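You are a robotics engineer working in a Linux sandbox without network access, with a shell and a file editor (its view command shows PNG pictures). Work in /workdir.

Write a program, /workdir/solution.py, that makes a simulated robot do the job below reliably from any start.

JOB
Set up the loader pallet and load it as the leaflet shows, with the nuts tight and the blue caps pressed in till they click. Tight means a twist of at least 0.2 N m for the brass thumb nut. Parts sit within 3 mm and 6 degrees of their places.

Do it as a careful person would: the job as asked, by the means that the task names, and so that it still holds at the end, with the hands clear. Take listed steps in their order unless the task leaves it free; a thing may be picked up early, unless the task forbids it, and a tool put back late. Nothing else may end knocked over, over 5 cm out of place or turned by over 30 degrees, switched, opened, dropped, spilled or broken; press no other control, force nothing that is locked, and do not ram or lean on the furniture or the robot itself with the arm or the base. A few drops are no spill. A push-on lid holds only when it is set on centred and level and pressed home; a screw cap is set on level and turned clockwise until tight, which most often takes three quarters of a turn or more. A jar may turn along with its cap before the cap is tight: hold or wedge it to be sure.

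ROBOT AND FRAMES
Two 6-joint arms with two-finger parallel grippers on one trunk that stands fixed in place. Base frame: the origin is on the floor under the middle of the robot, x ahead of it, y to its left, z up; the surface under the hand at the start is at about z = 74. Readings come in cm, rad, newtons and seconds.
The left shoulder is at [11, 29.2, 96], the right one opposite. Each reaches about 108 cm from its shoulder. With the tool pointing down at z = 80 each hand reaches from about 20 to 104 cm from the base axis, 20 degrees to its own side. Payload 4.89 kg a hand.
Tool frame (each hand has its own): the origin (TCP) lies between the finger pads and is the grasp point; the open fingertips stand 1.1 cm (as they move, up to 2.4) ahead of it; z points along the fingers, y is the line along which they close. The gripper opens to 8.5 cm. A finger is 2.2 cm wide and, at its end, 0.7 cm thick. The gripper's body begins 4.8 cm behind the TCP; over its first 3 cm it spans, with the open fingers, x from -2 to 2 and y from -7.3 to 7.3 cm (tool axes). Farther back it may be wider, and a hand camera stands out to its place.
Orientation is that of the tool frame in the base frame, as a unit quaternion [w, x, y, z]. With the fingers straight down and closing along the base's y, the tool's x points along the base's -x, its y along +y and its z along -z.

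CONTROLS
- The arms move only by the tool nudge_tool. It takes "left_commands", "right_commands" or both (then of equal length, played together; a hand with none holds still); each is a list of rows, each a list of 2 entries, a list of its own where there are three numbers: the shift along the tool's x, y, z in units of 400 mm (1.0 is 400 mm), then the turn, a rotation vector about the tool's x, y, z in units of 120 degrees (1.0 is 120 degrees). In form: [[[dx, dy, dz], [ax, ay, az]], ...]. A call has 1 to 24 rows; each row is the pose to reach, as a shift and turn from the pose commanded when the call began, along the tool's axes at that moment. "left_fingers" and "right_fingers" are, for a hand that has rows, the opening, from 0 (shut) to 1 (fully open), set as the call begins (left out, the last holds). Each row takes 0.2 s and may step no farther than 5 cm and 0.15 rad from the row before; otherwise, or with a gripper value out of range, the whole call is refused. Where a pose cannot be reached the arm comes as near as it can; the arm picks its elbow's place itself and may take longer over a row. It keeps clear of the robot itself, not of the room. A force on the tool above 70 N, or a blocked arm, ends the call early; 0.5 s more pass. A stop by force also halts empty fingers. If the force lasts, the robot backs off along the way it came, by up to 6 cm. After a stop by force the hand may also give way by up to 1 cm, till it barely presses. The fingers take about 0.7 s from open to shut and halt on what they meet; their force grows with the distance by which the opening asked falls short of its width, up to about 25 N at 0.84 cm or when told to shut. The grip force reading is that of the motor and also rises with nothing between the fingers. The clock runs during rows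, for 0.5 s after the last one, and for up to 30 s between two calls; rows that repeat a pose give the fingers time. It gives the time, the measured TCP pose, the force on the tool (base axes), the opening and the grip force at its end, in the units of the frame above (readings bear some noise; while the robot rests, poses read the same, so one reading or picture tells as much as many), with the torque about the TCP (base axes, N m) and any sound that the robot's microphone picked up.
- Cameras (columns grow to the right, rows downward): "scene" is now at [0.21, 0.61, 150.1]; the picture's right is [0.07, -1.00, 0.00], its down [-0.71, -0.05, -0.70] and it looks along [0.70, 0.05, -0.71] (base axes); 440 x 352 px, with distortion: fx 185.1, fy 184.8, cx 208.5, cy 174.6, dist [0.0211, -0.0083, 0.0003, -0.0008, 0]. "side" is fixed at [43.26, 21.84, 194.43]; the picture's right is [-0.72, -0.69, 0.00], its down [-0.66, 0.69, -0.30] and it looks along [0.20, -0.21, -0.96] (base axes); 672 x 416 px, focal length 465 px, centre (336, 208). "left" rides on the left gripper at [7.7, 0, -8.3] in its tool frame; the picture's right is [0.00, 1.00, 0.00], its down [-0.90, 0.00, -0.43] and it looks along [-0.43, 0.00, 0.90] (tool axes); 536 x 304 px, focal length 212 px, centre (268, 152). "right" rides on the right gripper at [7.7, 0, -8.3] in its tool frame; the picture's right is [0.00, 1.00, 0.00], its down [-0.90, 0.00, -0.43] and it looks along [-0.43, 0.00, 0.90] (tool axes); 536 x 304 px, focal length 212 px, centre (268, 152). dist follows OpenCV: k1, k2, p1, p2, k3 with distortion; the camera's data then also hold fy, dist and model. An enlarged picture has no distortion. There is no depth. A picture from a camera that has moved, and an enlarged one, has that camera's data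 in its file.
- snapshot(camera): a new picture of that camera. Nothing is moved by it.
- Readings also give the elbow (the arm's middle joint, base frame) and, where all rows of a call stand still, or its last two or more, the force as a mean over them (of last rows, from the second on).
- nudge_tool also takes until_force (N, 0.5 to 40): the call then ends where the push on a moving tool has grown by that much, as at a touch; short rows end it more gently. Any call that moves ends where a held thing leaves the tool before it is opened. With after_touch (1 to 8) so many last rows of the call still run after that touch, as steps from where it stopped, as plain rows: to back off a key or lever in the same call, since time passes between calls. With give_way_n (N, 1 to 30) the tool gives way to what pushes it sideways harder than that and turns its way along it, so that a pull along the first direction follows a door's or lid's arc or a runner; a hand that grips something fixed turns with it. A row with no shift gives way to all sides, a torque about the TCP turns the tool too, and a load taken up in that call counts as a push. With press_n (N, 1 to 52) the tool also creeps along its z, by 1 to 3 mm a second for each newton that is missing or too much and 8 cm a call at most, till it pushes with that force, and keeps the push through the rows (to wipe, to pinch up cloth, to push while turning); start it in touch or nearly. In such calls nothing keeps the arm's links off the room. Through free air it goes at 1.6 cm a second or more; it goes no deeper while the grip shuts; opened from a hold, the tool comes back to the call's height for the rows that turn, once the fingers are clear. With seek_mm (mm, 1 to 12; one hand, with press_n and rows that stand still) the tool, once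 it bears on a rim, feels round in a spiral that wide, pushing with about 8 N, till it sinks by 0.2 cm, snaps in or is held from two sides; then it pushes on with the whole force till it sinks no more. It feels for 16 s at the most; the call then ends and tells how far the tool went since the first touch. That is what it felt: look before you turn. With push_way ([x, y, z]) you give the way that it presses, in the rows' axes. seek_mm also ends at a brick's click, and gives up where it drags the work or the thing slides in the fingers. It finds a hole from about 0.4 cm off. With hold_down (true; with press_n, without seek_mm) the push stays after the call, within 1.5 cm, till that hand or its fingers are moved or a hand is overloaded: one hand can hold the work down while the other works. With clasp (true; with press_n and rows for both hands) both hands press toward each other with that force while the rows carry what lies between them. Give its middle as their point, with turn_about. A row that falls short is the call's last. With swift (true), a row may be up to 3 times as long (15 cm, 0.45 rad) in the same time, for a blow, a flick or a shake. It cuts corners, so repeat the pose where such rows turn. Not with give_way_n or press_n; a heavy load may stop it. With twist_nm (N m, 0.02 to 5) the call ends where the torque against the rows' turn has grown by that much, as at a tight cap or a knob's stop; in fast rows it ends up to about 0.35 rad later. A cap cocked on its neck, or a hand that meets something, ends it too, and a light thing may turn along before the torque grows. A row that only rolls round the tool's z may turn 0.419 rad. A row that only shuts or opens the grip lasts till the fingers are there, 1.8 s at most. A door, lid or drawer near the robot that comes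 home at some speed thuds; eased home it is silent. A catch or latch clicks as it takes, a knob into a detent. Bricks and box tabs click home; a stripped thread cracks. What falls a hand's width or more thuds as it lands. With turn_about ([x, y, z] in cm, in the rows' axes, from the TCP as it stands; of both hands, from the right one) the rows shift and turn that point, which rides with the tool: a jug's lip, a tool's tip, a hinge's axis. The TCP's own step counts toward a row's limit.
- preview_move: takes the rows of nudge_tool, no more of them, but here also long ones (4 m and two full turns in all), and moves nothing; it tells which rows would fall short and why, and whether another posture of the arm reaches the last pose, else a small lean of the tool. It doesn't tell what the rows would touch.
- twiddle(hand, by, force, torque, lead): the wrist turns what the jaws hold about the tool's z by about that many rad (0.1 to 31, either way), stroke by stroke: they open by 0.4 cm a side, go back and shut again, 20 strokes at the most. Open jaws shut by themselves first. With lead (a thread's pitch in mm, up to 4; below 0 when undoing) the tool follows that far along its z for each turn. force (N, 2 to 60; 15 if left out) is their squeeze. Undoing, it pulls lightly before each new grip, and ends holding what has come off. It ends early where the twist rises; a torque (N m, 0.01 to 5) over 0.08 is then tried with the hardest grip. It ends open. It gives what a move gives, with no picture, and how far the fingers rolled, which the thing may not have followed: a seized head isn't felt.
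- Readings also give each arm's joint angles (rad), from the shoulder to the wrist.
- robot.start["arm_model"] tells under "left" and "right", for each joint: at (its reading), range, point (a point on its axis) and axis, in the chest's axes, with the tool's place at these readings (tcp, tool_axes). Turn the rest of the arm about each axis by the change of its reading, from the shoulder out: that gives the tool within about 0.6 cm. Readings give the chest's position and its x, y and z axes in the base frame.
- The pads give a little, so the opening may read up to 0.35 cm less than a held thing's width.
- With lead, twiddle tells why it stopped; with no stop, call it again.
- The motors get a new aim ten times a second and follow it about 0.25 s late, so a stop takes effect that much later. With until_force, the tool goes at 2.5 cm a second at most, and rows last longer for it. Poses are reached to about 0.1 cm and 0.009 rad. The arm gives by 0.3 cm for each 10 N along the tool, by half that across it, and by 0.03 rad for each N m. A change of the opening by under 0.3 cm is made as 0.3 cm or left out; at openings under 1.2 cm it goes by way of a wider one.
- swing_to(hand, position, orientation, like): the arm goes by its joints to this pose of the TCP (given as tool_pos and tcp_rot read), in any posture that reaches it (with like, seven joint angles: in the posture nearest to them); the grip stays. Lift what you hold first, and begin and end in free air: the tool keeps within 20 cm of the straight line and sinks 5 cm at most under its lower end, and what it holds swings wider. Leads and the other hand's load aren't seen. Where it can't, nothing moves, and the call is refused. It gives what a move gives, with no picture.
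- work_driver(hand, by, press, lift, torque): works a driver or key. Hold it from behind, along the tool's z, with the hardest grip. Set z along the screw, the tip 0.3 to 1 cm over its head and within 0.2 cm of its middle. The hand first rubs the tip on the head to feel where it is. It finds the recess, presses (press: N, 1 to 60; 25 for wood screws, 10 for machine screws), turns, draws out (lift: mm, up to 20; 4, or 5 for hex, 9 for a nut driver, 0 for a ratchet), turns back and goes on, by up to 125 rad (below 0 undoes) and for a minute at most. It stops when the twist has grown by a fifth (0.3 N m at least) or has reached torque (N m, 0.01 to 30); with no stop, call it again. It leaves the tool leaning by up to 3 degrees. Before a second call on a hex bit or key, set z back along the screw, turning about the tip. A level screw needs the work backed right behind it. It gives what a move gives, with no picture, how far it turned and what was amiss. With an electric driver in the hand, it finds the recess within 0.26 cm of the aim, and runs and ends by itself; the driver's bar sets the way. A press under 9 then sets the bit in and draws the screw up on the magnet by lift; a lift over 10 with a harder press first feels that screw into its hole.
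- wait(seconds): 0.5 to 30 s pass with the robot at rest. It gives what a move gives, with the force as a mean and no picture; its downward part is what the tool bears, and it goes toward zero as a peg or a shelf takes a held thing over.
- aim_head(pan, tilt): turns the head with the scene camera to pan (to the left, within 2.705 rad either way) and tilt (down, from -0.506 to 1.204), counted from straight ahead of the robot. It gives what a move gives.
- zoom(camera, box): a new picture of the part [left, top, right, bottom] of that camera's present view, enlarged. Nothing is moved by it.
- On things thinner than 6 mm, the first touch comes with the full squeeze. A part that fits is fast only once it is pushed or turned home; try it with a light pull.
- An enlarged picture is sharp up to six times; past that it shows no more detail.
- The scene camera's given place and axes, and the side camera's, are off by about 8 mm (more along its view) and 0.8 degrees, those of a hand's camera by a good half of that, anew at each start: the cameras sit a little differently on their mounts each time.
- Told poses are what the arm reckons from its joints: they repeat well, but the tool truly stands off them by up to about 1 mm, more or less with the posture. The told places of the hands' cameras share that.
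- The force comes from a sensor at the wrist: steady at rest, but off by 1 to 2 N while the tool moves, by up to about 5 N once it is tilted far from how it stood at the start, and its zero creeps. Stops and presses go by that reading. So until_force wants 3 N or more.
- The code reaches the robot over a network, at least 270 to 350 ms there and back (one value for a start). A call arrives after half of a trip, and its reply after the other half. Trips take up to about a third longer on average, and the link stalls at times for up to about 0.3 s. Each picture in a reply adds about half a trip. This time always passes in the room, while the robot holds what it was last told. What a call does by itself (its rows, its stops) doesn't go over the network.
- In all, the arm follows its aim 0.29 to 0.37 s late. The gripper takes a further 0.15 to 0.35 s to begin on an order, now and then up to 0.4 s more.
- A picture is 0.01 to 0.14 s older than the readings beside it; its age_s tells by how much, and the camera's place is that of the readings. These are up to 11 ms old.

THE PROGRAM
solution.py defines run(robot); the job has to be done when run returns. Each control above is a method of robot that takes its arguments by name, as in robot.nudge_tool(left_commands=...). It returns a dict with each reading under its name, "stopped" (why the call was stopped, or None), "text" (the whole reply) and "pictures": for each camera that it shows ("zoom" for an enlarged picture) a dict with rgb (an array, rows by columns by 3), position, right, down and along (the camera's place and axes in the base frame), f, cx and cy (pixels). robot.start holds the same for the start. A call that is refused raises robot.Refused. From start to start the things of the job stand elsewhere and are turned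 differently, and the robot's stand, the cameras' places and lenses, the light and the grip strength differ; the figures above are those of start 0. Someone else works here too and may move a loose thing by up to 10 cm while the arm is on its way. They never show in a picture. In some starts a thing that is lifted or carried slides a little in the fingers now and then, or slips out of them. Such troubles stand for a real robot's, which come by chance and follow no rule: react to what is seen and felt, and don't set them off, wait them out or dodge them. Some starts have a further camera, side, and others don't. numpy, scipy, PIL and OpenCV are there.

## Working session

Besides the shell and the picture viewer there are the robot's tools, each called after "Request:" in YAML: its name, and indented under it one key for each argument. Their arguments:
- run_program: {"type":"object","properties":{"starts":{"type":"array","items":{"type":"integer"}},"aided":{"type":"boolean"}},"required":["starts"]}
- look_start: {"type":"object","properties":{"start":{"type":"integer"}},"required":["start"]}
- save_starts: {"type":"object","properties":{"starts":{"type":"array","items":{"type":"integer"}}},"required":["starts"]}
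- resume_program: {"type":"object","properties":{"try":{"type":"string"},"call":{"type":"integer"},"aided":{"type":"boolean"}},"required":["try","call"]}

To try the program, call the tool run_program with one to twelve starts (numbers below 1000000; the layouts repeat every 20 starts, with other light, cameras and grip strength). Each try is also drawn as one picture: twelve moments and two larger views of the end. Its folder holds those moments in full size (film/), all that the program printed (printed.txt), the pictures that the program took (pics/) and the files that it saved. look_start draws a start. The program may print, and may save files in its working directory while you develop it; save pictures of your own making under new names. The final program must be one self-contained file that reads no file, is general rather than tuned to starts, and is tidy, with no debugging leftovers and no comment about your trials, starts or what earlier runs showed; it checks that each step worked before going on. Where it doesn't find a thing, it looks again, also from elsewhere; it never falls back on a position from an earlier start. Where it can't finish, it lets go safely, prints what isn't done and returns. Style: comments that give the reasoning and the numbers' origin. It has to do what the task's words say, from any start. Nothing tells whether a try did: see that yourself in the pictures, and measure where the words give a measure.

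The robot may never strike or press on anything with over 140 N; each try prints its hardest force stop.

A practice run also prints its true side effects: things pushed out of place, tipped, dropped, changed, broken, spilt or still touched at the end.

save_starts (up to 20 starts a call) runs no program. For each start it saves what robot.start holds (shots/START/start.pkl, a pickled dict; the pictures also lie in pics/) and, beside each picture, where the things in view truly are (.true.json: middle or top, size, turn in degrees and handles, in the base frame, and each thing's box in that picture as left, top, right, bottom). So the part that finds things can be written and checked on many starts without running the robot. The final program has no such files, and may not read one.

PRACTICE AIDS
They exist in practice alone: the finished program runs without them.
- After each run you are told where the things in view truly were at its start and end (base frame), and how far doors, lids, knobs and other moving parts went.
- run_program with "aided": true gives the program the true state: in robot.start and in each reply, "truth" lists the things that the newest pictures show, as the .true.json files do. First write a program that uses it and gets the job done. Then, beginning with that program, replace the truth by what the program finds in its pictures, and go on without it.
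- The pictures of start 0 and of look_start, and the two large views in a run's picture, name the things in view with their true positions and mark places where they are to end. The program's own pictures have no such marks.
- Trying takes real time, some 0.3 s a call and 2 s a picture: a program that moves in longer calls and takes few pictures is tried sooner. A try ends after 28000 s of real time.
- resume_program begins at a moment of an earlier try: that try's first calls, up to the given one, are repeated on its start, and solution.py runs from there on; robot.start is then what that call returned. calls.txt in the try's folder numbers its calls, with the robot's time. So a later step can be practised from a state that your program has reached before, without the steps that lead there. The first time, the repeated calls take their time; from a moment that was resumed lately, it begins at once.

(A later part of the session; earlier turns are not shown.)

```bash
cd /workdir; cat src/g_rig.py; sed -n '/^class Thing/,$p' src/d_scene.py
```

```text
# ----------------------------------------------- getting about and looking

class Rig:
    """Both arms over the bench.  One works at a time, while the other waits at its side."""

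    def __init__(self, robot):
        self.robot = robot
        self.arms = [Arm(robot, 'left'), Arm(robot, 'right')]
        self.bench = None

    def parking(self, arm):
        return frame((42, 56 * arm.side, 108)) @ DOWN

    def is_parked(self, arm):
        return length(arm.aim[:3, 3] - self.parking(arm)[:3, 3]) < 1

    def park(self, arm):
        if not self.is_parked(arm):
            self.travel(arm, self.parking(arm))

    def aloft(self, arm, poses, opening, extra=0.0):
        """The poses, raised till the hand and its load clear all parts."""
        points = corners_of(hand_boxes(opening))
        if arm.held:
            points = np.vstack([points, apply(arm.hold, arm.held.shape.skin)])
        lowest = apply(poses, points)[..., 2].min(-1)
        return arm.drawn_in(raised(poses, np.maximum(0, self.bench.ceiling() + extra - lowest)))

    def travel(self, arm, goal, opening=None):
        """Up, across and down to a pose; round the front of the leaflet and the bin if need be."""
        for other in self.arms:
            if other is not arm and length(goal[:3, 3] - self.parking(arm)[:3, 3]) > 1:
                self.park(other)
        width, furniture = max(arm.opening, opening or 0), self.bench.furniture_points

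        def gaps(poses):
            gap = arm.clearance(poses, width, furniture, 1.5)
            if arm.held:
                box = [(arm.held.shape.low, arm.held.shape.high)]
                gap = np.minimum(gap, box_clearance(poses @ arm.hold, box, furniture, 1.5))
            return gap

        ends = [self.aloft(arm, pose, width) for pose in (arm.aim, goal)]
        wanted = min(2.0, gaps(np.array(ends)).min() - 0.1)
        front = -self.bench.pallet.pose[:3, 1]
        detours = lattice([0, 8, 18], [0, 8, 18], [0, 8, 20])
        best, best_gap = None, -np.inf
        for out, back, extra in sorted(detours, key=lambda d: d[0] + d[1] + 2 * d[2]):
            vias = [self.aloft(arm, frame(away * front) @ end, width, extra) for away, end in zip((out, back), ends)]
            across = np.concatenate([straight(ends[0], vias[0])[:None if out + extra else 0], arm.sweep(*vias),
                                     straight(vias[1], ends[1])[:None if back + extra else 0]])
            across = self.aloft(arm, across, width)
            gap = gaps(across).min() if np.all(np.abs(arm.posture(across)[1]) < ROLL_LIMIT + 0.1) else -9
            if gap > best_gap:
                best, best_gap = across, gap
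            if gap >= wanted:
                break
        if best_gap < min(wanted, 0.3):
            raise Trouble(f'no free way for the {arm.name} arm')
        # The arm lags 0.3 s, so each corner is held for a row lest it be cut.
        rise = [*straight(arm.aim, ends[0], 3.5), ends[0]] if ends[0][2, 3] > arm.aim[2, 3] + 0.2 else []
        fall = [ends[1], *straight(ends[1], goal, 3.0)] if ends[1][2, 3] > goal[2, 3] + 0.2 else []
        if not arm.follow(np.array([*rise, *best, *fall]), opening):
            arm.glide(goal)

    def viewpoint(self, arm, target, distance, roll=None, slant=0.0, obstacles=None):
        """A pose from which the arm's camera sees the target, if given past the obstacles; or None.

        The target lies 0.24 rad above the line of sight, amid the part of the
        picture that the fingers leave free.
        """
        yaws, tilts = lattice(span(np.pi, np.pi / 12)[1:], np.radians([-22, -11, 0, 11, 22, 34])).T
        poses = spin(yaws) @ lean(tilts)
        sight = (poses @ CAMERA_MOUNT)[:, :3, :3] @ unit(np.array([0, -0.24, 1]))
        poses[:, :3, 3] = target - distance * sight - spot(poses, CAMERA_MOUNT[:3, 3])
        # Where the fingers would be among the parts, the camera stands farther back.
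        back = np.maximum(self.bench.ceiling() + 2.5 - poses[:, 2, 3], 0) / np.maximum(-sight[:, 2], 0.1)
        poses[:, :3, 3] -= back[:, None] * sight
        poses = poses[arm.reaches(poses) & (back < 8)]
        if len(poses):
            poses = poses[arm.clearance(poses, FULL_OPENING, self.bench.furniture_points, 2.0) > 2.4]
        if not len(poses):
            return None
        spare, rolls, _, _ = arm.posture(poses)
        eyes = (poses @ CAMERA_MOUNT)[:, :3, 3]
        turning = 0.1 * np.abs(rolls - arm.posture(arm.aim)[1]) if roll is None else np.abs(rolls - roll)
        costs = np.abs(np.arccos(unit(eyes - target)[:, 2]) - slant) + turning
        costs += 0.1 * np.maximum(2 - spare, 0) + 0.05 * length(eyes - target)
        if obstacles is not None:
            costs += obstruction(obstacles, target, eyes)
        return poses[costs.argmin()]

    def face(self, target, distance, arms=None, **viewing):
        """Brings a hand's camera over the target; gives that arm, or None.

        The arm that is at work comes first unless the target is well on the other's side.
        """
        for arm in arms or sorted(self.arms, key=lambda arm: 20 * self.is_parked(arm) - arm.side * target[1]):
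            pose = self.viewpoint(arm, target, distance, **viewing)
            if pose is not None:
                self.travel(arm, pose, FULL_OPENING)
                return arm
        return None

    def find_bench(self):
        """Clears the head camera's view, and finds the pallet and the furniture in it."""
        for arm in self.arms:
            # The hands start above everything on the table.
            high = raised(arm.aim, max(0, 108 - arm.aim[2, 3]))
            arm.follow(np.concatenate([straight(arm.aim, high), arm.sweep(high, self.parking(arm))]), FULL_OPENING)
        width, height = self.robot.start['pictures']['scene']['rgb'].shape[1::-1]
        for pan, tilt, zoom in ((0, 0.76, 1.6), (0.2, 0.85, 1.3), (-0.2, 0.7, 1.3)):
            self.robot.aim_head(pan=pan, tilt=tilt)
            box = np.outer([1 - 1 / zoom, 1 + 1 / zoom], [width / 2, height / 2]).ravel().astype(int).tolist()
            view = View(self.robot.zoom(camera='scene', box=box)['pictures']['zoom'])
            pallet = find_pallet(view)
            if pallet is not None:
                self.bench = Bench(pallet, find_furniture(view, pallet))
                return
        raise Trouble('the pallet is not to be seen')

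    def calibration_views(self, arm, shift):
        """Views from all round the pallet's end.  Each arm takes the far one, which it can circle more freely."""
        end = self.bench.at(-arm.side * STUD_X + 1, 0, 2)
        views = []
        for roll, slant in ((0, 0.5), (1.2, 0.0), (2.6, 0.4), (-1.0, 0.2), (-2.4, 0.0)):
            if self.face(end, 23 + 8 * shift, [arm], roll=roll + shift, slant=slant):
                views += [arm.view(end, 2)] + ([arm.view()] if abs(roll) > 2 or not roll else [])
        middle = self.bench.at(arm.side * 3, 0, 2)
        if self.face(middle, 26 + 8 * shift, [arm]):
            views += [arm.view(middle, 1.3)]
        return views

    def calibrate(self, arm):
        """Calibrates a hand's camera; gives the pallet's pose and the views."""
        for shift in (0, 0.5, -0.3):
            views = self.calibration_views(arm, shift)
            pallet, score = calibrate(arm, views, self.bench.pallet.pose)
            if score > 0.58:    # a right fit gives 0.66 or more
                return pallet, views
        raise Trouble(f'the {arm.name} camera does not show the pallet clearly')

    def look(self, target, distance, arms=None, **viewing):
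        """Surveys the table round a point in a wide picture, and in an enlarged one for the small parts."""
        arm, surveys = self.face(target, distance, arms, **viewing), []
        for zoom in (1, 2) if arm else ():
            surveys.append(Survey(arm.view(target, zoom), self.bench))
            surveys[-1].update()
        return surveys

    def close_look(self, kind, point, reach, ignored):
        """What two views from either side make of a part within reach of the point, and how well it agrees."""
        views, reach = [], max(reach, 1.7, 0.7 * SHAPES[kind].size)
        box = point + (SHAPES[kind].size + reach) * lattice(*[(-1, 1)] * 3) * [1, 1, 0.3]
        for roll in (-1.3, 1.3):
            arm = self.face(point, 19.3 + reach, roll=roll, slant=0.4, obstacles=self.bench.obstacles())
            if not arm:
                return None, 0.0
            views.append(arm.view(box, 4))
        pose, score = identify(views, kind, point, reach, ignored)
        thing = Thing(kind, bedded(kind, pose, self.bench.level(point)), quality=np.inf)
        sunk = np.max(self.bench.level(thing.points, -0.6) - thing.points[:, 2]) > 0.7
        return thing, 0.0 if sunk or thing.middle[2] > TABLE_Z + 16 else score

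    def examine(self, kind, point, reach=0.0, ignored=()):
        """If a loose part of this kind lies near the point, it is entered as it lies; tells whether one does."""
        thing, score = self.close_look(kind, point, reach, ignored)
        if abs(score - IDENTIFIED) < 0.13 and length(thing.middle - point) > 0.5 * thing.shape.size:
            thing, score = self.close_look(kind, thing.middle, 0, ignored)    # in doubt, once more and better aimed
        if score < IDENTIFIED:
            return False
        rivals = [other for other in self.bench.things if other.collides(thing)]
        if any(other.placed or other.kind != kind for other in rivals):
            return False
        self.bench.things[:] = [other for other in self.bench.things if other not in rivals] + [thing]
        return True

    def seek(self, kind, targets, fallen=True, **viewing):
        """Looks round one point after another for a part that is not known yet; also for a fallen one if told."""
        examined = []
        for target in targets:
            known = self.bench.loose(kind)
            surveys = self.look(target, 30, **viewing)
            new = [thing for thing in self.bench.loose(kind) if thing not in known]
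            for thing in new if kind != 'plate' else ():    # from above, a part on its head looks much the same
                self.bench.things.remove(thing)
                if not self.examine(kind, thing.middle):
                    self.bench.things.append(thing)
            if new or not self.bench.lacks(kind):
                return
            strays = [stray for survey in surveys if fallen for stray in survey.strays(kind)]
            for point, _ in sorted(strays, key=lambda stray: -stray[1])[:4]:
                if all(length(point - other) > 2 for other in examined):
                    if self.examine(kind, point):
                        return
                    examined.append(point)

    def comb_pallet(self, kind):
        """Metal on metal makes no patch of colour, so a hub or blank on the plates is sought by its edges alone."""
        known = [thing for thing in self.bench.things if thing.kind in LARGE]
        for x, y in lattice([-12, 0, 12], [5, -5]):
            if self.bench.lacks(kind):
                self.examine(kind, self.bench.at(x, y, 5), 6.5, known)

    def check_leaflet(self):
        """Finds the leaflet anew, from over both ends of its lower edge: a falling part may have shoved it."""
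        leaflet, views = self.bench.furniture[0], []
        for x in (-12, 12):
            arm = self.face(spot(leaflet.pose, (x, -2, 0)), 40, slant=0.4)
            views += [arm.view()] if arm else []
        leaflet.pose = locate(leaflet.kind, views, leaflet.pose, 5, 0.5, 0.2)

    def survey_spots(self, arm, shift=0.0):
        """Points that cover an arm's half of the table; an enlarged picture takes in 45 by 26 cm."""
        spots = np.array([(0, 12), (23, 12), (46, 12), (46, -12), (23, -12)]) + (shift, 0.5 * shift)
        return [self.bench.at(*(-arm.side * point), 0) for point in spots]

    def prepare(self):
        """Finds the bench, calibrates both hand cameras on the pallet and maps the parts."""
        self.find_bench()
        for arm in self.arms:
            pallet, views = self.calibrate(arm)
            if arm is self.arms[0]:
                # The head camera is a centimetre or two off, for the furniture as for the pallet.
                shift = frame(pallet[:3, 3] - self.bench.pallet.pose[:3, 3])
                wide = [view for view in views if view.focal < 1.1 * min(other.focal for other in views)]
                for thing in self.bench.furniture:
                    thing.pose = locate(thing.kind, wide, shift @ thing.pose, 3.5, 0.5, 0.1)
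                self.bench = Bench(pallet, self.bench.furniture)
            for target in self.survey_spots(arm):
                self.look(target, 36, [arm] + [other for other in self.arms if other is not arm])
class Thing:
    def __init__(self, kind, pose, placed=False, quality=0.0):
        self.kind, self.shape, self.pose, self.placed = kind, SHAPES[kind], pose, placed
        self.quality = quality    # of the view that gave the pose
        self.failures = 0         # tries to put it down since it was picked up
        self.shifted = False      # whether it has been set aside

    @property
    def points(self):
        return apply(self.pose, self.shape.skin)

    @property
    def middle(self):
        return spot(self.pose, self.shape.middle)

    def mask(self, view, margin=0.0):
        """The part of the picture that the thing takes up, widened by margin (cm)."""
        margin *= view.detail(self.middle)
        if self.kind != 'plate':
            return view.mask([self.points], margin)
        loops = [view.project(apply(self.pose, at_height(loop, PLATE_THICK))) for loop in PLATE_BODY.loops[:4]]
        return view.painted(loops, margin)

    def collides(self, other):
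        """Whether the two would have to share room."""
        if length(self.middle - other.middle) > self.shape.radius + other.shape.radius + 4:
            return False
        small, large = sorted((self, other), key=lambda thing: thing.shape.radius)
        if small.kind == large.kind:
            return length(small.middle - large.middle) < (2.5 if small.kind == 'plate' else 1.6 * small.shape.radius)
        inside = apply(invert(large.pose), small.points)
        if large.kind == 'plate':
            return large.shape.contains(inside).mean() > 0.2
        between = (inside[:, 2] > large.shape.low[2] - 0.1) & (inside[:, 2] < large.shape.high[2] + 0.5)
        return np.mean(between & (length(inside[:, :2]) < large.shape.radius)) > 0.4


def is_fallen(thing):
    return thing.kind != 'plate' and tilt_of(thing.pose) > 0.45


def obstruction(points, target, eyes):
    """For each eye, how far its line of sight to the target falls short of 1.5 cm from the points."""
    lines = target + np.linspace(0.15, 1, 15)[:, None] * (eyes[:, None] - target)
    return np.maximum(1.5 - cKDTree(points).query(lines)[0].min(1), 0)


def tints(colours):
    """Warmth (red over blue) and greenness, as logarithms: the same at any exposure."""
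    r, g, b = np.moveaxis(np.log(colours + 6.0), -1, 0)
    return np.stack([r - b, g - (r + b) / 2], -1)


def find_pallet(view):
    """The dark plate with the ring on its right, anywhere that both arms can work; or None."""
    ground, z = Ground((25, -60), (125, 60), 0.4), TABLE_Z + PALLET_THICK
    slab = SHAPES['pallet'].solids[0]
    field = ground.field(view, z, 0.5, np.ones(view.image.shape[:2], np.float32))
    scores, yaws = ground.match_turning(field, slab.rim, slab.rim_directions, span(0.72, 0.04) - np.pi / 2)
    for cell in ground.peaks(scores, 0.45, 2):
        pose = frame((*ground.points[cell], z), yaws[cell] * UP)
        inner, outer = (np.median(sample(view.image, view.project(apply(pose, at_height(slab.rim * k, 0)))))
                        for k in (0.7, 1.25))
        if inner < 0.7 * outer:    # the leaflet has much the same outline, but is white
            return refine([view], SHAPES['pallet'], pose, [1, 1, FIXED, FIXED, FIXED, 0.05], 0.8)
    return None


def locate(kind, views, guess, half, step, turn):
    """The leaflet or the bin, by its silhouette, within half (cm) and turn (rad) of a guess."""
    def silhouette(view):
        if kind == 'leaflet':   # without its printed lines
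            return view.repainted(ndimage.grey_closing(view.image.min(2), 7))
        tint = tints(view.image) - np.median(tints(view.image), (0, 1))
        return view.repainted(200.0 * ndimage.binary_closing(np.all(tint > (0.6, 0.1), -1), iterations=3))

    shape, poses = SHAPES[kind], shifts(guess, half, step, span(turn, step / 20))
    shares = [view.score(shape, guess)[1] for view in views]
    views = [(silhouette(view), share) for view, share in zip(views, shares) if share > 0.1]
    if not views:
        return guess
    best = poses[sum(share * view.ratings(shape, poses, step) for view, share in views).argmax()]
    return refine([view for view, _ in views], shape, best, [1, 1, FIXED, FIXED, FIXED, 0.05], step)


def find_furniture(view, pallet):
    """The leaflet stands behind the pallet, and the yellow bin to the left of that."""
    return [Thing(kind, locate(kind, [view], pallet @ frame((x, y, -PALLET_THICK)), 20, 1.0, 0.25), True)
            for kind, x, y in (('leaflet', 0, 22), ('bin', -45, 28))]


def calibrate(arm, views, guess):
    """Finds how the arm's camera sits, and the pallet with it, from views all round the pallet.

    The camera's error turns with the hand while the pallet stays, which tells them apart.
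    Gives the pallet's pose and how well the views agree with it.
    """
    shape = SHAPES['pallet']

    def ratings(view, poses):
        return view.ratings(SHAPES['outline'], poses, 0.3) + view.ratings(SHAPES['fittings'], poses, 0.3)

    def relatives(x):
        return [invert(view.tool @ varied(CAMERA_MOUNT, x[:6])) @ varied(pallet, x[6:]) for view in views]

    # The view that shows most of the pallet fixes its yaw.
    arm.mount = CAMERA_MOUNT
    widest = max(views, key=lambda view: view.score(SHAPES['outline'], guess)[1])
    tried = np.concatenate([shifts(raised(guess, z), 4.2, 0.3, span(0.09, 0.015)) for z in (-0.8, 0, 0.8)])
    pallet = refine([widest], shape, tried[ratings(widest, tried).argmax()], [1, 1, 1, FIXED, FIXED, 0.03], 0.5)
    pallet[2, 3] = guess[2, 3]

    # The errors are wider than the edges are apart, so a coarse vote comes next: each view rates
    # the shifts of the pallet, and a shift of the camera is such a shift, turned with the hand.
    half, step = np.array([3.6, 3.6, 2.4]), np.array([0.3, 0.3, 0.4])
    axes = [span(*pair) for pair in zip(half, step)]
    choices = lattice(*[span(1.5, 0.25)] * 2, span(2, 0.4), *[span(2.1, 0.3)] * 2)
    votes = -0.05 * (choices[:, :3] ** 2).sum(1)
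    for view in views:
        rated = ratings(view, frame(lattice(*axes)) @ pallet).reshape([len(axis) for axis in axes])
        apparent = at_height(choices[:, 3:], 0) - choices[:, :3] @ view.tool[:3, :3].T
        votes += ndimage.map_coordinates(rated, ((apparent + half) / step).T, order=1)
    x = np.insert(choices[votes.argmax()], [3, 3, 3, 5, 5, 5, 5], 0)
    for reach in (0.6, 0.3, 0.3, 0.15):
        x = fit(views, shape, relatives, [0.6, 0.6, 0.8, 0.01, 0.01, 0.01, 3, 3, 0.1, FIXED, FIXED, 0.05], reach, x)
    arm.mount, pallet = varied(CAMERA_MOUNT, x[:6]), varied(pallet, x[6:])
    return pallet, np.mean([view.score(shape, pallet)[0] for view in views])


class Bench:
    """What is known to stand on the table."""

    def __init__(self, pallet, furniture):
        self.pallet, self.furniture, self.things = Thing('pallet', pallet, True), furniture, []
        corners = apply(pallet, at_height(rectangle(*WORK_AREA), 0))[:, :2]
        self.ground = Ground(corners.min(0), corners.max(0), 0.4)
        self.surface = np.full(self.ground.points.shape[:2], UNSEEN)

    @property
    def furniture_points(self):
        return np.vstack([thing.points for thing in self.furniture])

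    def at(self, x, y, z):
        return spot(self.pallet.pose, (x, y, z))

    def over_pallet(self, points, margin=0.0):
        pose, shape = self.pallet.pose, self.pallet.shape
        inside = (points[..., :2] - pose[:2, 3]) @ pose[:2, :2]
        return np.all((inside > shape.low[:2] - margin) & (inside < shape.high[:2] + margin), -1)

    def level(self, points, margin=0.0):
        """The height that a part stands on at these places."""
        return TABLE_Z + PALLET_THICK * self.over_pallet(points, margin)

    def loose(self, kind=None):
        return [thing for thing in self.things if not thing.placed and kind in (None, thing.kind)]

    def lacks(self, kind):
        return sum(thing.kind == kind for thing in self.things) < COUNTS[kind]

    def stands_plainly(self, thing):
        """Whether a part stands upright on the table or the pallet."""
        return tilt_of(thing.pose) < 0.05 and abs(thing.pose[2, 3] - self.level(thing.middle)) < 0.3

    def on_stud(self, thing):
        """Whether a nut sits on a stud, where it may have taken the thread."""
        studs = apply(self.pallet.pose, at_height(STUDS, 0))
        return thing.kind == 'nut' and not is_fallen(thing) and length((studs - thing.middle)[:, :2]).min() < 0.6

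    def obstacles(self, without=()):
        things = [thing for thing in [self.pallet, *self.furniture, *self.things] if thing not in without]
        wood = self.ground.at(TABLE_Z + REST_HIGH)[self.surface == WOOD]
        return np.vstack([wood] + [thing.points for thing in things])

    def ceiling(self):
        """A height that clears every part, also a hub or blank that has not been seen yet."""
        return max([TABLE_Z + 7.3] + [thing.points[:, 2].max() for thing in self.things]) + 1.7
```

```bash
cd /workdir; cat dev/lib.py dev/mk.sh; cat src/b_vision.py; ls /tmp/p1.py; cat /tmp/p1.py
```

```text
import pickle,glob,time,json,os,sys
exec(open('/workdir/main.py').read())
from PIL import Image
np.set_printoptions(suppress=True,precision=2,linewidth=220)
class FakeRobot:
    def __init__(s,n): s.start=pickle.load(open(f'/workdir/shots/{n%20}/start.pkl','rb'))
def load(f,arms):
    d=pickle.load(open(f,'rb')); d['rgb']=cv2.imdecode(d['png'],1); arm=None
    if 'arm' in d:
        arm=arms[d['arm']=='right']; arm.pose=d['pose']; arm.opening=d['opening']
    v=View(d,arm); v.d=d; v.tag=os.path.basename(f)[1:-4]; return v
def overlay(v,items,scale=1,rot=True):
    im=cv2.resize(v.image.clip(0,255).astype(np.uint8),None,fx=scale,fy=scale,interpolation=cv2.INTER_CUBIC)
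    for k,(kind,pose,*col) in enumerate(items):
        rel=v.relative(pose); p,d,_=v.edges(SHAPES[kind],rel)
        for x,y in (v.pixels(apply(rel,p))*scale).astype(int): im[y,x]=col[0] if col else (0,255,0)
    return np.ascontiguousarray(im[::-1,::-1] if rot and v.arm else im)
def mont(ims,cols,out='/tmp/a.png',labels=None):
    H=max(i.shape[0] for i in ims); W=max(i.shape[1] for i in ims); m=np.zeros((H*((len(ims)-1)//cols+1),W*cols,3),np.uint8)
    for k,i in enumerate(ims):
        y,x=k//cols*H,k%cols*W; m[y:y+i.shape[0],x:x+i.shape[1]]=i
        if labels: cv2.putText(m,str(labels[k]),(x+3,y+12),0,0.42,(255,0,255))
    Image.fromarray(m).save(out)
def truth(s): return json.load(open(f'/workdir/shots/{s%20}/pics/000_scene.true.json'))['things']
KIND={'cast blank':'blank','finished hub':'hub','pocket plate':'plate','brass thumb nut':'nut','yellow lot marker':'marker','plate spacer':'spacer'}
def dataset(d):
    s=int(d.split('start')[1].strip('/')); r=FakeRobot(s); A=[Arm(r,'left'),Arm(r,'right')]
    vs=[load(f,A) for f in sorted(glob.glob(f'/workdir/runs/{d}/v*.pkl'))]
    c=pickle.load(open(f'/workdir/runs/{d}/cal.pk','rb'))
    for a,(m,P) in zip(A,c): a.mount=m; a.pallet=P
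    return s,A,vs
SETS='012_start0 013_start1 013_start2 013_start5 013_start6 013_start7 013_start8 013_start9 013_start11 013_start12 013_start13 012_start15 013_start16 013_start19'.split()
def mapimg(B,T=(),scale=1.6):
    im=np.array([(40,40,40),(150,160,170),(200,140,60),(200,60,60)],np.uint8)[B.surface]
    im=cv2.resize(im,None,fx=scale,fy=scale,interpolation=cv2.INTER_NEAREST)
    C=dict(plate=(255,255,255),spacer=(0,255,255),nut=(255,255,0),cap=(0,0,255),hub=(0,255,0),blank=(255,0,255),marker=(255,128,0))
    for t in [B.pallet]+B.furniture+B.things:
        for x,y in ((t.points[:,:2]-B.ground.low)/B.ground.step*scale).astype(int):
            if 0<=y<im.shape[0] and 0<=x<im.shape[1]: im[y,x]=C.get(t.kind,(0,0,0))
    return np.ascontiguousarray(im.transpose(1,0,2)[::-1,::-1])
def bench_of(d):
    s=int(d.split('start')[1].strip('/')); r=FakeRobot(s); A=[Arm(r,'left'),Arm(r,'right')]
    c=pickle.load(open(f'/workdir/runs/{d}/cal.pk','rb'))
    B=Bench(c[0][1],[Thing(k,p,True) for k,p in pickle.load(open(f'/workdir/runs/{d}/furn.pk','rb'))])
    M,B.surface=pickle.load(open(f'/workdir/runs/{d}/map.pk','rb')); B.things=[Thing(k,p,False,q) for k,p,q in M]
    return s,A,B
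def job_of(d,n=None):
    s=int(d.split('start')[1]); r=FakeRobot(s); J=Job(r)
    fs=sorted(glob.glob(f'/workdir/runs/{d}/state*.pk')); f=fs[0] if n is None else [x for x in fs if int(x[-6:-3])<=n][-1]
    st=pickle.load(open(f,'rb'))
    B=J.bench=Bench(st['pallet'],[Thing(k,p,True) for k,p in st['furniture']]); B.surface=st['surface']
    B.things=[Thing(*t) for t in st['things']]
    for a,m in zip(J.arms,st['mounts']): a.mount=m; a.aim=a.pose=J.parking(a)
    J.sites,J.planner=lay_out(B.pallet.pose),Planner(B,J.arms)
    for t in B.things:
        if t.placed:
            si=min((x for x in J.sites if x.kind==t.kind),key=lambda x:length(x.pose[:3,3]-t.pose[:3,3])); si.thing=t
    return J
def att(p): return '%s tilt %.0f dir %.0f' % (p[:3, 3].round(2), np.degrees(tilt_of(p)), np.degrees(np.arctan2(p[1, 2], p[0, 2])))
#!/bin/bash
cd /workdir
python3 - <<'P'
import glob
open('main.py','w').write('\n\n\n'.join(open(f).read().strip('\n') for f in sorted(glob.glob('src/[a-z]_*.py')))+'\n')
P
if [ "$1" = final ]; then cp main.py solution.py; else cat main.py dev/tail.py $1 > solution.py; fi
python3 -m py_compile solution.py
# ---------------------------------------------------------------- pictures

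def picture_pose(picture):
    pose = frame(picture['position'])
    axes = np.column_stack([picture['right'], picture['down'], picture['along']])
    pose[:3, :3] = Rotation.from_matrix(axes).as_matrix()
    return pose


def sample(image, pixels, outside=0):
    """Interpolated image values; pixel (0.5, 0.5) is the middle of the first one."""
    flat = (np.clip(pixels, -9, 9999) - 0.5).astype(np.float32).reshape(-1, 2)
    padded = np.zeros((len(flat) // 1024 + 1, 1024, 2), np.float32)   # remap wants a modest 2-D map
    padded.reshape(-1, 2)[:len(flat)] = flat
    values = cv2.remap(image, padded, None, cv2.INTER_LINEAR, borderValue=(outside,) * 4)
    return values.reshape((-1,) + image.shape[2:])[:len(flat)].reshape(pixels.shape[:-1] + image.shape[2:])


def gradients(image, blur):
    smooth = cv2.GaussianBlur(image, (0, 0), blur)
    return cv2.Sobel(smooth, -1, 1, 0) / 8, cv2.Sobel(smooth, -1, 0, 1) / 8


def edge_field(image, blur, sharpness=1.0):
    """Edge direction as (cos 2a, sin 2a), fading out where the step is faint.

    The doubled angle makes dark-on-bright and bright-on-dark alike, as metal
    shows either way.  A step of about 7 % of the brightness counts half.
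    """
    gx, gy = gradients(image, blur)
    xx, yy, xy = (gx * gx).mean(2), (gy * gy).mean(2), (gx * gy).mean(2)
    level = cv2.GaussianBlur(image.mean(2), (0, 0), 3 * blur)
    faint = (0.05 * level + 2.5) / (2.5 * np.hypot(blur, sharpness))
    return np.dstack([xx - yy, 2 * xy]) / (xx + yy + faint ** 2)[..., None]


def doubled(normals):
    return np.stack([normals[..., 0] ** 2 - normals[..., 1] ** 2, 2 * normals[..., 0] * normals[..., 1]], -1)


def distinct(pixels, apart):
    """Indices of a thinned set of pixels.  Seen edge on, all of a part's circles would match one straight line."""
    return np.unique(np.round(pixels / apart), axis=0, return_index=True)[1]


class View:
    """A picture with its camera.  A hand camera's view follows the arm's calibration."""

    def __init__(self, picture, arm=None):
        self.image = picture['rgb'].astype(np.float32)
        self.size = np.array(self.image.shape[1::-1])
        self.focal, self.centre = picture['f'], np.array([picture['cx'], picture['cy']])
        self.arm, self.tool, self.fingers = arm, picture_pose(picture), []
        if arm:
            # The picture gives the finer axes, the arm's reading the steadier place.
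            self.tool = self.tool @ invert(CAMERA_MOUNT)
            self.tool[:3, 3] = arm.pose[:3, 3]
            self.fingers = hand_boxes(arm.opening)[:6]
        self.gradients = gradients(self.image, 0.9)
        self.fields, self.hidden = {}, None

    def without(self, things):
        """The same view, with the things blotted out."""
        other = copy.copy(self)
        other.hidden = np.any([thing.mask(self, 0.12) for thing in things], 0).astype(np.float32) if things else None
        return other

    def repainted(self, grey):
        """The same view with a grey picture in place of its own."""
        other = copy.copy(self)
        other.image = np.dstack([grey] * 3).astype(np.float32)
        other.gradients, other.fields = gradients(other.image, 0.9), {}
        return other

    @property
    def mount(self):
        return self.arm.mount if self.arm else np.eye(4)

    @property
    def camera(self):
        return self.tool @ self.mount

    @property
    def eye(self):
        return self.camera[:3, 3]

    def relative(self, pose):
        return invert(self.camera) @ pose

    def pixels(self, points):
        """Projects points that are given in the camera's frame."""
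        return self.centre + self.focal * points[..., :2] / np.maximum(points[..., 2:], 0.1)

    def project(self, points):
        return self.pixels(apply(invert(self.camera), points))

    def detail(self, point):
        """Pixels to a cm at a point."""
        return self.focal / length(point - self.eye)

    def slant(self, points):
        return np.arccos(unit(self.eye - points)[..., 2])

    def shows(self, points):
        """Whether points (camera frame) lie in the picture and clear of the fingers."""
        pixels = self.pixels(points)
        inside = np.all((pixels > 3) & (pixels < self.size - 3), -1)
        if self.hidden is not None:
            inside &= sample(self.hidden, pixels) == 0
        return inside & ~sight_blocked(self.mount[:3, 3], apply(self.mount, points), self.fingers)

    def painted(self, polygons, margin):
        """A mask of the picture: polygons (pixels), widened by so many pixels."""
        mask = np.zeros(self.image.shape[:2], np.uint8)
        polygons = [np.clip(polygon, -1e4, 1e4).astype(np.int32) for polygon in polygons]
        cv2.fillPoly(mask, polygons, 1)
        return cv2.polylines(mask, polygons, True, 1, 2 * int(margin) + 1) > 0

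    def mask(self, clouds, margin):
        """The part of the picture that convex things take up, each given by points."""
        hulls = [cv2.convexHull(self.project(points).astype(np.float32))[:, 0] for points in clouds]
        return np.any([self.painted([hull], margin) for hull in hulls], 0)

    def within(self, mask, points):
        return sample(mask.astype(np.float32), self.project(points)) > 0.99

    def edges(self, shape, relative):
        points, directions = shape.edges(invert(relative)[:3, 3])
        shown = self.shows(apply(relative, points))
        return points[shown], directions[shown], shown.mean()

    def outline(self, relative, points, directions):
        """Edge points in the picture, with their normals."""
        pixels = self.pixels(apply(relative, points))
        tangent = unit(self.pixels(apply(relative, points + 0.01 * directions)) - pixels)
        return pixels, tangent[..., ::-1] * [1, -1]

    def agreement(self, pixels, normals, blur):
        """For each point of an outline, how well the picture's edges follow it: 0 for chance, 1 at best."""
        blur = round(float(np.clip(blur, 0.8, 6)) * 2.5) / 2.5
        if blur not in self.fields:
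            self.fields[blur] = edge_field(self.image, blur)
        return (sample(self.fields[blur], pixels) * doubled(normals)).sum(-1)

    def snap(self, pixels, normals, reach):
        """Distance along each normal to a near and strong edge, and a weight for it."""
        offsets = np.linspace(-reach, reach, int(3 * reach) + 3)
        line = pixels[:, None] + offsets[:, None] * normals[:, None]
        gx, gy = (sample(g, line) for g in self.gradients)
        strength = length(gx * normals[:, None, :1] + gy * normals[:, None, 1:])
        before, middle, after = strength[:, :-2], strength[:, 1:-1], strength[:, 2:]
        merit = np.sqrt(middle) * (middle >= before) * (middle > after) * np.exp(-1.4 * (offsets[1:-1] / reach) ** 2)
        best = (np.arange(len(pixels)), merit.argmax(1))
        a, b, c = before[best], middle[best], after[best]
        fraction = np.clip(0.5 * (a - c) / np.minimum(a - 2 * b + c, -1e-6), -1, 1)
        weight = (merit[best] > 0) * b ** 2 / (b ** 2 + 5.0 ** 2)   # grain alone gives about 2
        return offsets[1:-1][best[1]] + fraction * (offsets[1] - offsets[0]), weight

    def score(self, shape, pose):
        """Agreement of a shape at a pose, and the share of its edges that is in sight."""
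        relative = self.relative(pose)
        points, directions, share = self.edges(shape, relative)
        if len(points) < 12:
            return 0.0, 0.0
        pixels, normals = self.outline(relative, points, directions)
        return float(self.agreement(pixels, normals, 0.025 * self.detail(pose[:3, 3])).mean()), share

    def evidence(self, shape, pose):
        """Two stricter scores: over the distinct edges, and over those of the weakest of four directions."""
        relative, detail = self.relative(pose), self.detail(pose[:3, 3])
        points, directions, _ = self.edges(shape, relative)
        if len(points) < 12:
            return 0.0, 0.0
        pixels, normals = self.outline(relative, points, directions)
        chosen = distinct(pixels, 0.15 * detail)
        values = self.agreement(pixels[chosen], normals[chosen], 0.025 * detail)
        groups = np.abs(ring_of(1, 8)[:4] @ normals[chosen].T) > 0.7
        return values.mean(), np.min(groups @ values / np.maximum(groups.sum(1), 1))

    def ratings(self, shape, poses, step):
        """The agreement for each of many like poses, step apart."""
        relative = self.relative(poses)
        points, directions, _ = self.edges(shape, relative[len(poses) // 2])
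        if len(points) < 12:
            return np.zeros(len(poses))
        thin = slice(None, None, len(points) // 150 + 1)
        blur = 0.45 * step * self.detail(poses[len(poses) // 2][:3, 3])
        return np.concatenate([self.agreement(*self.outline(chunk, points[thin], directions[thin]), blur).mean(-1)
                               for chunk in np.array_split(relative, len(poses) // 2000 + 1)])

    def search(self, shape, poses, step):
        """The best of those poses, and its agreement."""
        ratings = self.ratings(shape, poses, step)
        return poses[ratings.argmax()], float(ratings.max())


class Traces:
    """For each pixel and each of 12 directions, the best agreement within a distance (cm), save on ignored things.

    Unlike a blur, this keeps a faint edge that runs beside a strong one, as on metal that lies on metal.
    """

    def __init__(self, view, point, within, ignored):
        self.view, self.detail = view, view.detail(point)
        field = edge_field(view.image, max(1.0, 0.03 * self.detail))
        for thing in ignored:
            field[thing.mask(view, 0.2)] = 0
        disc = cv2.getStructuringElement(cv2.MORPH_ELLIPSE, (2 * int(within * self.detail) + 1,) * 2)
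        self.best = np.dstack([cv2.dilate(field @ direction, disc) for direction in doubled(ring_of(1, 24)[:12])])

    def search(self, shape, poses, step):
        """The best of many like poses, step apart, and its agreement."""
        view, relative = self.view, self.view.relative(poses)
        points, directions, _ = view.edges(shape, relative[len(poses) // 2])
        if len(points) < 12:
            return poses[0], 0.0
        pixels, normals = view.outline(relative[len(poses) // 2], points, directions)
        chosen = distinct(pixels, 0.75 * step * self.detail)
        turns = np.round(np.arctan2(*normals[chosen].T[::-1]) * 12 / np.pi).astype(int) % 12
        pixels = np.clip(view.pixels(apply(relative, points[chosen])).astype(int), 0, view.size - 1)
        ratings = self.best[pixels[..., 1], pixels[..., 0], turns].mean(1)
        return poses[ratings.argmax()], float(ratings.max())


def solve(misfit, x, spread, tolerance):
    """Robust Gauss-Newton steps.  misfit gives (errors, weights); spread is how far x may be from 0."""
    for _ in range(4):
        errors, weights = misfit(x)
        slopes = np.column_stack([(misfit(x + 1e-4 * e)[0] - errors) / 1e-4 for e in np.eye(len(x))])
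        weighted = slopes.T * weights / (1 + (errors / tolerance) ** 2)
        x = x - np.linalg.solve(weighted @ slopes + np.diag(spread ** -2.0), weighted @ errors + x / spread ** 2)
    return x


def fit(views, shape, relatives, spread, reach, x=None):
    """Pulls a shape's edges onto the pictures' edges, from at most reach (cm) away.

    relatives(x) gives the shape's pose in each view's camera for the unknowns x.
    """
    spread = np.array(spread, float)
    x = np.zeros(len(spread)) if x is None else x
    for share in (1, 0.7, 0.45, 0.3, 0.2):
        targets = []
        for view, relative in zip(views, relatives(x)):
            points, directions, _ = view.edges(shape, relative)
            pixels, normals = view.outline(relative, points, directions)
            within = max(2.0, share * reach * view.focal / length(relative[:3, 3]))
            offsets, weights = view.snap(pixels, normals, within)
            targets.append((view, points, pixels + offsets[:, None] * normals, normals / within, weights))

        def misfit(x):
            errors = [((view.pixels(apply(relative, points)) - pixels) * normals).sum(1)
                      for (view, points, pixels, normals, _), relative in zip(targets, relatives(x))]
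            return np.concatenate(errors), np.concatenate([target[4] for target in targets])

        x = solve(misfit, x, spread, 0.3)
    return x


def varied(pose, change, pivot=(0, 0, 0)):
    """The pose shifted by change[:3] and turned about its pivot by change[3:], in the outer axes."""
    centre = spot(pose, pivot)
    return frame(centre + change[..., :3], change[..., 3:]) @ frame(-centre) @ pose


FIXED = 1e-4   # the spread of an unknown that is not to change


def refine(views, shape, pose, spread, reach):
    """Fits a pose; spread is for x, y, z and the three turns."""
    cameras = [invert(view.camera) for view in views]
    x = fit(views, shape, lambda x: [camera @ varied(pose, x, shape.middle) for camera in cameras], spread, reach)
    return varied(pose, x, shape.middle)


def shifts(pose, half, step, yaws=(0.0,)):
    """Poses on a level grid around a pose."""
    grid = lattice(span(half, step), span(half, step), [0], [0], [0], yaws)
    return varied(pose, grid)


class Ground:
    """A square grid in the base frame's x and y, on which pictures are laid out flat."""

    def __init__(self, low, high, step):
        self.step, self.low = step, np.array(low, float)
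        xs, ys = (np.arange(a, b, step) for a, b in zip(low, high))
        self.points = np.dstack(np.meshgrid(xs, ys))

    def at(self, z):
        return np.dstack([self.points, np.full(self.points.shape[:2], z)])

    def cells(self, points):
        index = np.round((points[..., :2] - self.low) / self.step).astype(int)
        index = np.clip(index, 0, np.array(self.points.shape[1::-1]) - 1)
        return index[..., 1], index[..., 0]

    def picture(self, view, z):
        """The view as it falls on the level z, and the size of its pixels in cells."""
        pixel_size = (view.eye[2] - np.mean(z)) / view.focal / self.step
        image = view.image if pixel_size > 0.7 else cv2.GaussianBlur(view.image, (0, 0), 0.5 / pixel_size)
        return sample(image, view.project(self.at(z))), pixel_size

    def field(self, view, z, blur, usable):
        """The edge field of that picture; usable masks the view."""
        picture, pixel_size = self.picture(view, z)
        field = edge_field(picture, max(blur / self.step, 0.6 * pixel_size), pixel_size)
        return field * view.within(usable, self.at(z))[..., None]

    def match(self, field, points, normals):
        """For each cell, the agreement of a flat outline whose origin is put there."""
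        half = int(np.abs(points).max() / self.step) + 2
        kernel = np.zeros((2 * half + 1, 2 * half + 1, 2), np.float32)
        index = np.round(points / self.step).astype(int) + half
        np.add.at(kernel, (index[:, 1], index[:, 0]), doubled(normals) / len(points))
        return sum(cv2.filter2D(np.ascontiguousarray(field[..., k]), -1, kernel[..., k],
                                borderType=cv2.BORDER_CONSTANT) for k in (0, 1))

    def match_turning(self, field, points, directions, yaws):
        """The best agreement of an outline over the yaws, and that yaw, for each cell."""
        turns = spin(yaws)[:, :2, :2]
        scores = np.array([self.match(field, points @ turn.T, (directions[:, ::-1] * [1, -1]) @ turn.T)
                           for turn in turns])
        return scores.max(0), yaws[scores.argmax(0)]

    def peaks(self, scores, least, apart):
        """Cells of the local maxima above least, best first."""
        top = (scores >= ndimage.maximum_filter(scores, int(2 * apart / self.step) + 1)) & (scores > least)
        return sorted(zip(*np.nonzero(top)), key=lambda cell: -scores[cell])


/tmp/p1.py
import re
def sub(f, a, b, n=1):
    p='/workdir/src/'+f; s=open(p).read()
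    assert s.count(a)>=1, (f,a[:60])
    assert n!=1 or s.count(a)==1, (f,a[:60],s.count(a))
    open(p,'w').write(s.replace(a,b))
```

```bash
cd /workdir; for s in 46 48 51 59; do echo == $s; grep -A5 'MISAIM cap' runs/023_start$s/moves.txt | grep -e MISAIM -e 'press<insert' -e "until_force': 5" | sed -e 's/stopped in row.*/STOP/' -e 's/roll.*lean/lean/' | cut -c1-230; done
```

```text
== 46
   # MISAIM cap [-0.19 -0.07]
1182.5 r feel<insert<place rows 9 op None {'until_force': 5.0} -> [83.17, -4.15, 86.4] err [-0.01, 0.02, 1.22] lean 0 F [0.1, -0.1, -0.4] Mz 0.02 w 1.36 STOP
1185.1 r press<insert<place rows 8 op None {'press_n': 10} -> [83.17, -4.14, 86.4] err [0.0, 0.01, 0.0] lean 0 F [-1.4, -0.5, 10.0] Mz 0.02 w 1.36  
1189.1 r press<insert<place rows 5 op None {'press_n': 8, 'seek_mm': 4} -> [83.2, -4.11, 85.34] err [0.03, 0.03, -1.06] lean 2 F [-0.1, 0.1, 1.7] Mz 0.00 w 1.36 STOP
   # MISAIM cap [-0.12 -0.05]
1221.9 r feel<insert<place rows 9 op None {'until_force': 5.0} -> [83.34, -12.15, 85.33] err [0.06, 0.01, 0.13] lean 0 F [-0.2, -0.3, 1.9] Mz 0.01 w 1.40  
   # MISAIM cap [0.22 0.08]
1253.5 r feel<insert<place rows 9 op None {'until_force': 5.0} -> [83.72, 3.96, 86.41] err [0.07, -0.06, 1.2] lean 0 F [-0.3, -0.3, -0.2] Mz 0.01 w 1.40 STOP
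1256.1 r press<insert<place rows 8 op None {'press_n': 10} -> [83.73, 3.95, 86.4] err [0.01, -0.01, -0.01] lean 0 F [-2.3, -1.6, 10.8] Mz 0.02 w 1.40  
1260.6 r press<insert<place rows 5 op None {'press_n': 8, 'seek_mm': 4} -> [83.55, 3.86, 85.33] err [-0.18, -0.09, -1.07] lean 0 F [0.0, 0.2, 0.8] Mz 0.01 w 1.40 STOP
== 48
   # MISAIM cap [0.07 0.16]
1129.8 r feel<insert<place rows 9 op None {'until_force': 5.0} -> [83.61, -1.0, 86.35] err [0.04, -0.04, 1.12] lean 0 F [0.4, -0.5, 1.2] Mz 0.00 w 1.40 STOP
1132.3 r press<insert<place rows 8 op None {'press_n': 10} -> [83.62, -1.02, 86.33] err [0.01, -0.02, -0.02] lean 0 F [-1.8, -1.8, 10.6] Mz 0.00 w 1.40  
1135.4 r press<insert<place rows 5 op None {'press_n': 8, 'seek_mm': 4} -> [83.59, -1.0, 85.35] err [-0.03, 0.02, -0.98] lean 0 F [0.4, 0.2, 1.9] Mz 0.00 w 1.40 STOP
   # MISAIM cap [-0.15  0.17]
1166.9 r feel<insert<place rows 9 op None {'until_force': 5.0} -> [83.39, -16.84, 86.39] err [0.02, -0.05, 1.15] lean 0 F [0.5, -0.3, 1.0] Mz -0.01 w 1.40 STOP
1169.5 r press<insert<place rows 8 op None {'press_n': 10} -> [83.39, -16.84, 86.39] err [0.0, 0.0, 0.0] lean 0 F [-1.7, -1.1, 11.4] Mz 0.02 w 1.40  
1173.8 r press<insert<place rows 5 op None {'press_n': 8, 'seek_mm': 4} -> [83.41, -17.01, 85.36] err [0.02, -0.17, -1.03] lean 2 F [1.0, -0.1, 2.4] Mz 0.01 w 1.36 STOP
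   # MISAIM cap [ 0.18 -0.03]
1207.6 r feel<insert<place rows 9 op None {'until_force': 5.0} -> [83.64, -8.99, 86.28] err [-0.04, 0.06, 1.06] lean 0 F [0.0, -0.2, 1.4] Mz -0.01 w 1.40 STOP
1210.2 r press<insert<place rows 8 op None {'press_n': 10} -> [83.57, -9.02, 85.9] err [-0.07, -0.03, -0.38] lean 0 F [0.8, 0.8, -0.2] Mz -0.02 w 1.40  
1228.0 r press<insert<place rows 5 op None {'press_n': 8, 'seek_mm': 4} -> [82.98, -9.17, 85.29] err [-0.59, -0.15, -0.61] lean 1 F [5.4, -0.1, 8.8] Mz 0.01 w 1.36  the right tool went since the first touch: [-0.62, -0.15, -0.02]
== 51
   # MISAIM cap [0.23 0.07]
1084.2 r feel<insert<place rows 9 op None {'until_force': 5.0} -> [68.64, -3.96, 86.35] err [0.01, 0.01, 1.1] lean 0 F [1.0, 0.2, 1.5] Mz 0.02 w 1.41 STOP
1086.8 r press<insert<place rows 8 op None {'press_n': 10} -> [68.64, -3.96, 86.34] err [0.0, 0.0, -0.01] lean 0 F [-0.9, -0.9, 9.3] Mz 0.02 w 1.41  
1091.8 r press<insert<place rows 5 op None {'press_n': 8, 'seek_mm': 4} -> [68.44, -4.08, 85.31] err [-0.2, -0.12, -1.03] lean 0 F [0.8, 0.4, 1.7] Mz 0.02 w 1.41 STOP
   # MISAIM cap [-0.08  0.18]
1124.2 r feel<insert<place rows 9 op None {'until_force': 5.0} -> [68.46, -11.69, 86.4] err [0.05, 0.06, 1.11] lean 0 F [1.0, 0.0, 1.6] Mz 0.02 w 1.41 STOP
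1126.8 r press<insert<place rows 8 op None {'press_n': 10} -> [68.46, -11.7, 86.4] err [0.0, -0.01, 0.0] lean 0 F [-0.7, -0.9, 9.1] Mz 0.03 w 1.41  
1131.4 r press<insert<place rows 5 op None {'press_n': 8, 'seek_mm': 4} -> [68.4, -11.94, 85.36] err [-0.06, -0.24, -1.04] lean 1 F [1.1, -0.3, 1.7] Mz 0.01 w 1.41 STOP
   # MISAIM cap [-0.14 -0.07]
1160.8 r feel<insert<place rows 9 op None {'until_force': 5.0} -> [68.45, 3.83, 85.34] err [0.11, 0.04, 0.08] lean 0 F [1.6, 0.3, 1.9] Mz 0.00 w 1.41  
== 59
   # MISAIM cap [0.25 0.05]
1062.5 r feel<insert<place rows 9 op None {'until_force': 5.0} -> [68.75, -11.95, 86.38] err [0.05, 0.03, 1.18] lean 0 F [-0.5, -0.3, 0.9] Mz 0.02 w 1.40 STOP
1065.0 r press<insert<place rows 8 op None {'press_n': 10} -> [68.75, -11.95, 86.38] err [0.0, 0.0, 0.0] lean 0 F [-2.7, -1.2, 9.0] Mz 0.02 w 1.40  
1069.3 r press<insert<place rows 5 op None {'press_n': 8, 'seek_mm': 4} -> [68.49, -12.04, 85.31] err [-0.26, -0.09, -1.07] lean 1 F [-0.5, -0.8, 1.8] Mz 0.02 w 1.40 STOP
   # MISAIM cap [-0.12 -0.17]
1117.5 r feel<insert<place rows 9 op None {'until_force': 5.0} -> [68.4, -4.13, 86.42] err [0.04, 0.01, 1.17] lean 0 F [-0.1, -0.4, 0.6] Mz 0.01 w 1.40 STOP
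1120.0 r press<insert<place rows 8 op None {'press_n': 10} -> [68.43, -4.12, 86.41] err [0.03, 0.01, -0.01] lean 0 F [-2.0, -1.1, 10.5] Mz 0.00 w 1.40  
1124.0 r press<insert<place rows 5 op None {'press_n': 8, 'seek_mm': 4} -> [68.52, -4.05, 85.35] err [0.09, 0.07, -1.06] lean 2 F [0.0, -0.5, 2.1] Mz -0.01 w 1.40 STOP
   # MISAIM cap [-0.11  0.13]
1155.2 r feel<insert<place rows 9 op None {'until_force': 5.0} -> [68.45, 4.37, 86.42] err [0.09, -0.09, 1.13] lean 0 F [-0.4, -0.7, 0.7] Mz -0.01 w 1.40 STOP
1157.8 r press<insert<place rows 8 op None {'press_n': 10} -> [68.41, 4.38, 85.39] err [-0.04, 0.01, -1.03] lean 0 F [-0.6, -2.2, 8.9] Mz 0.00 w 1.40  
```

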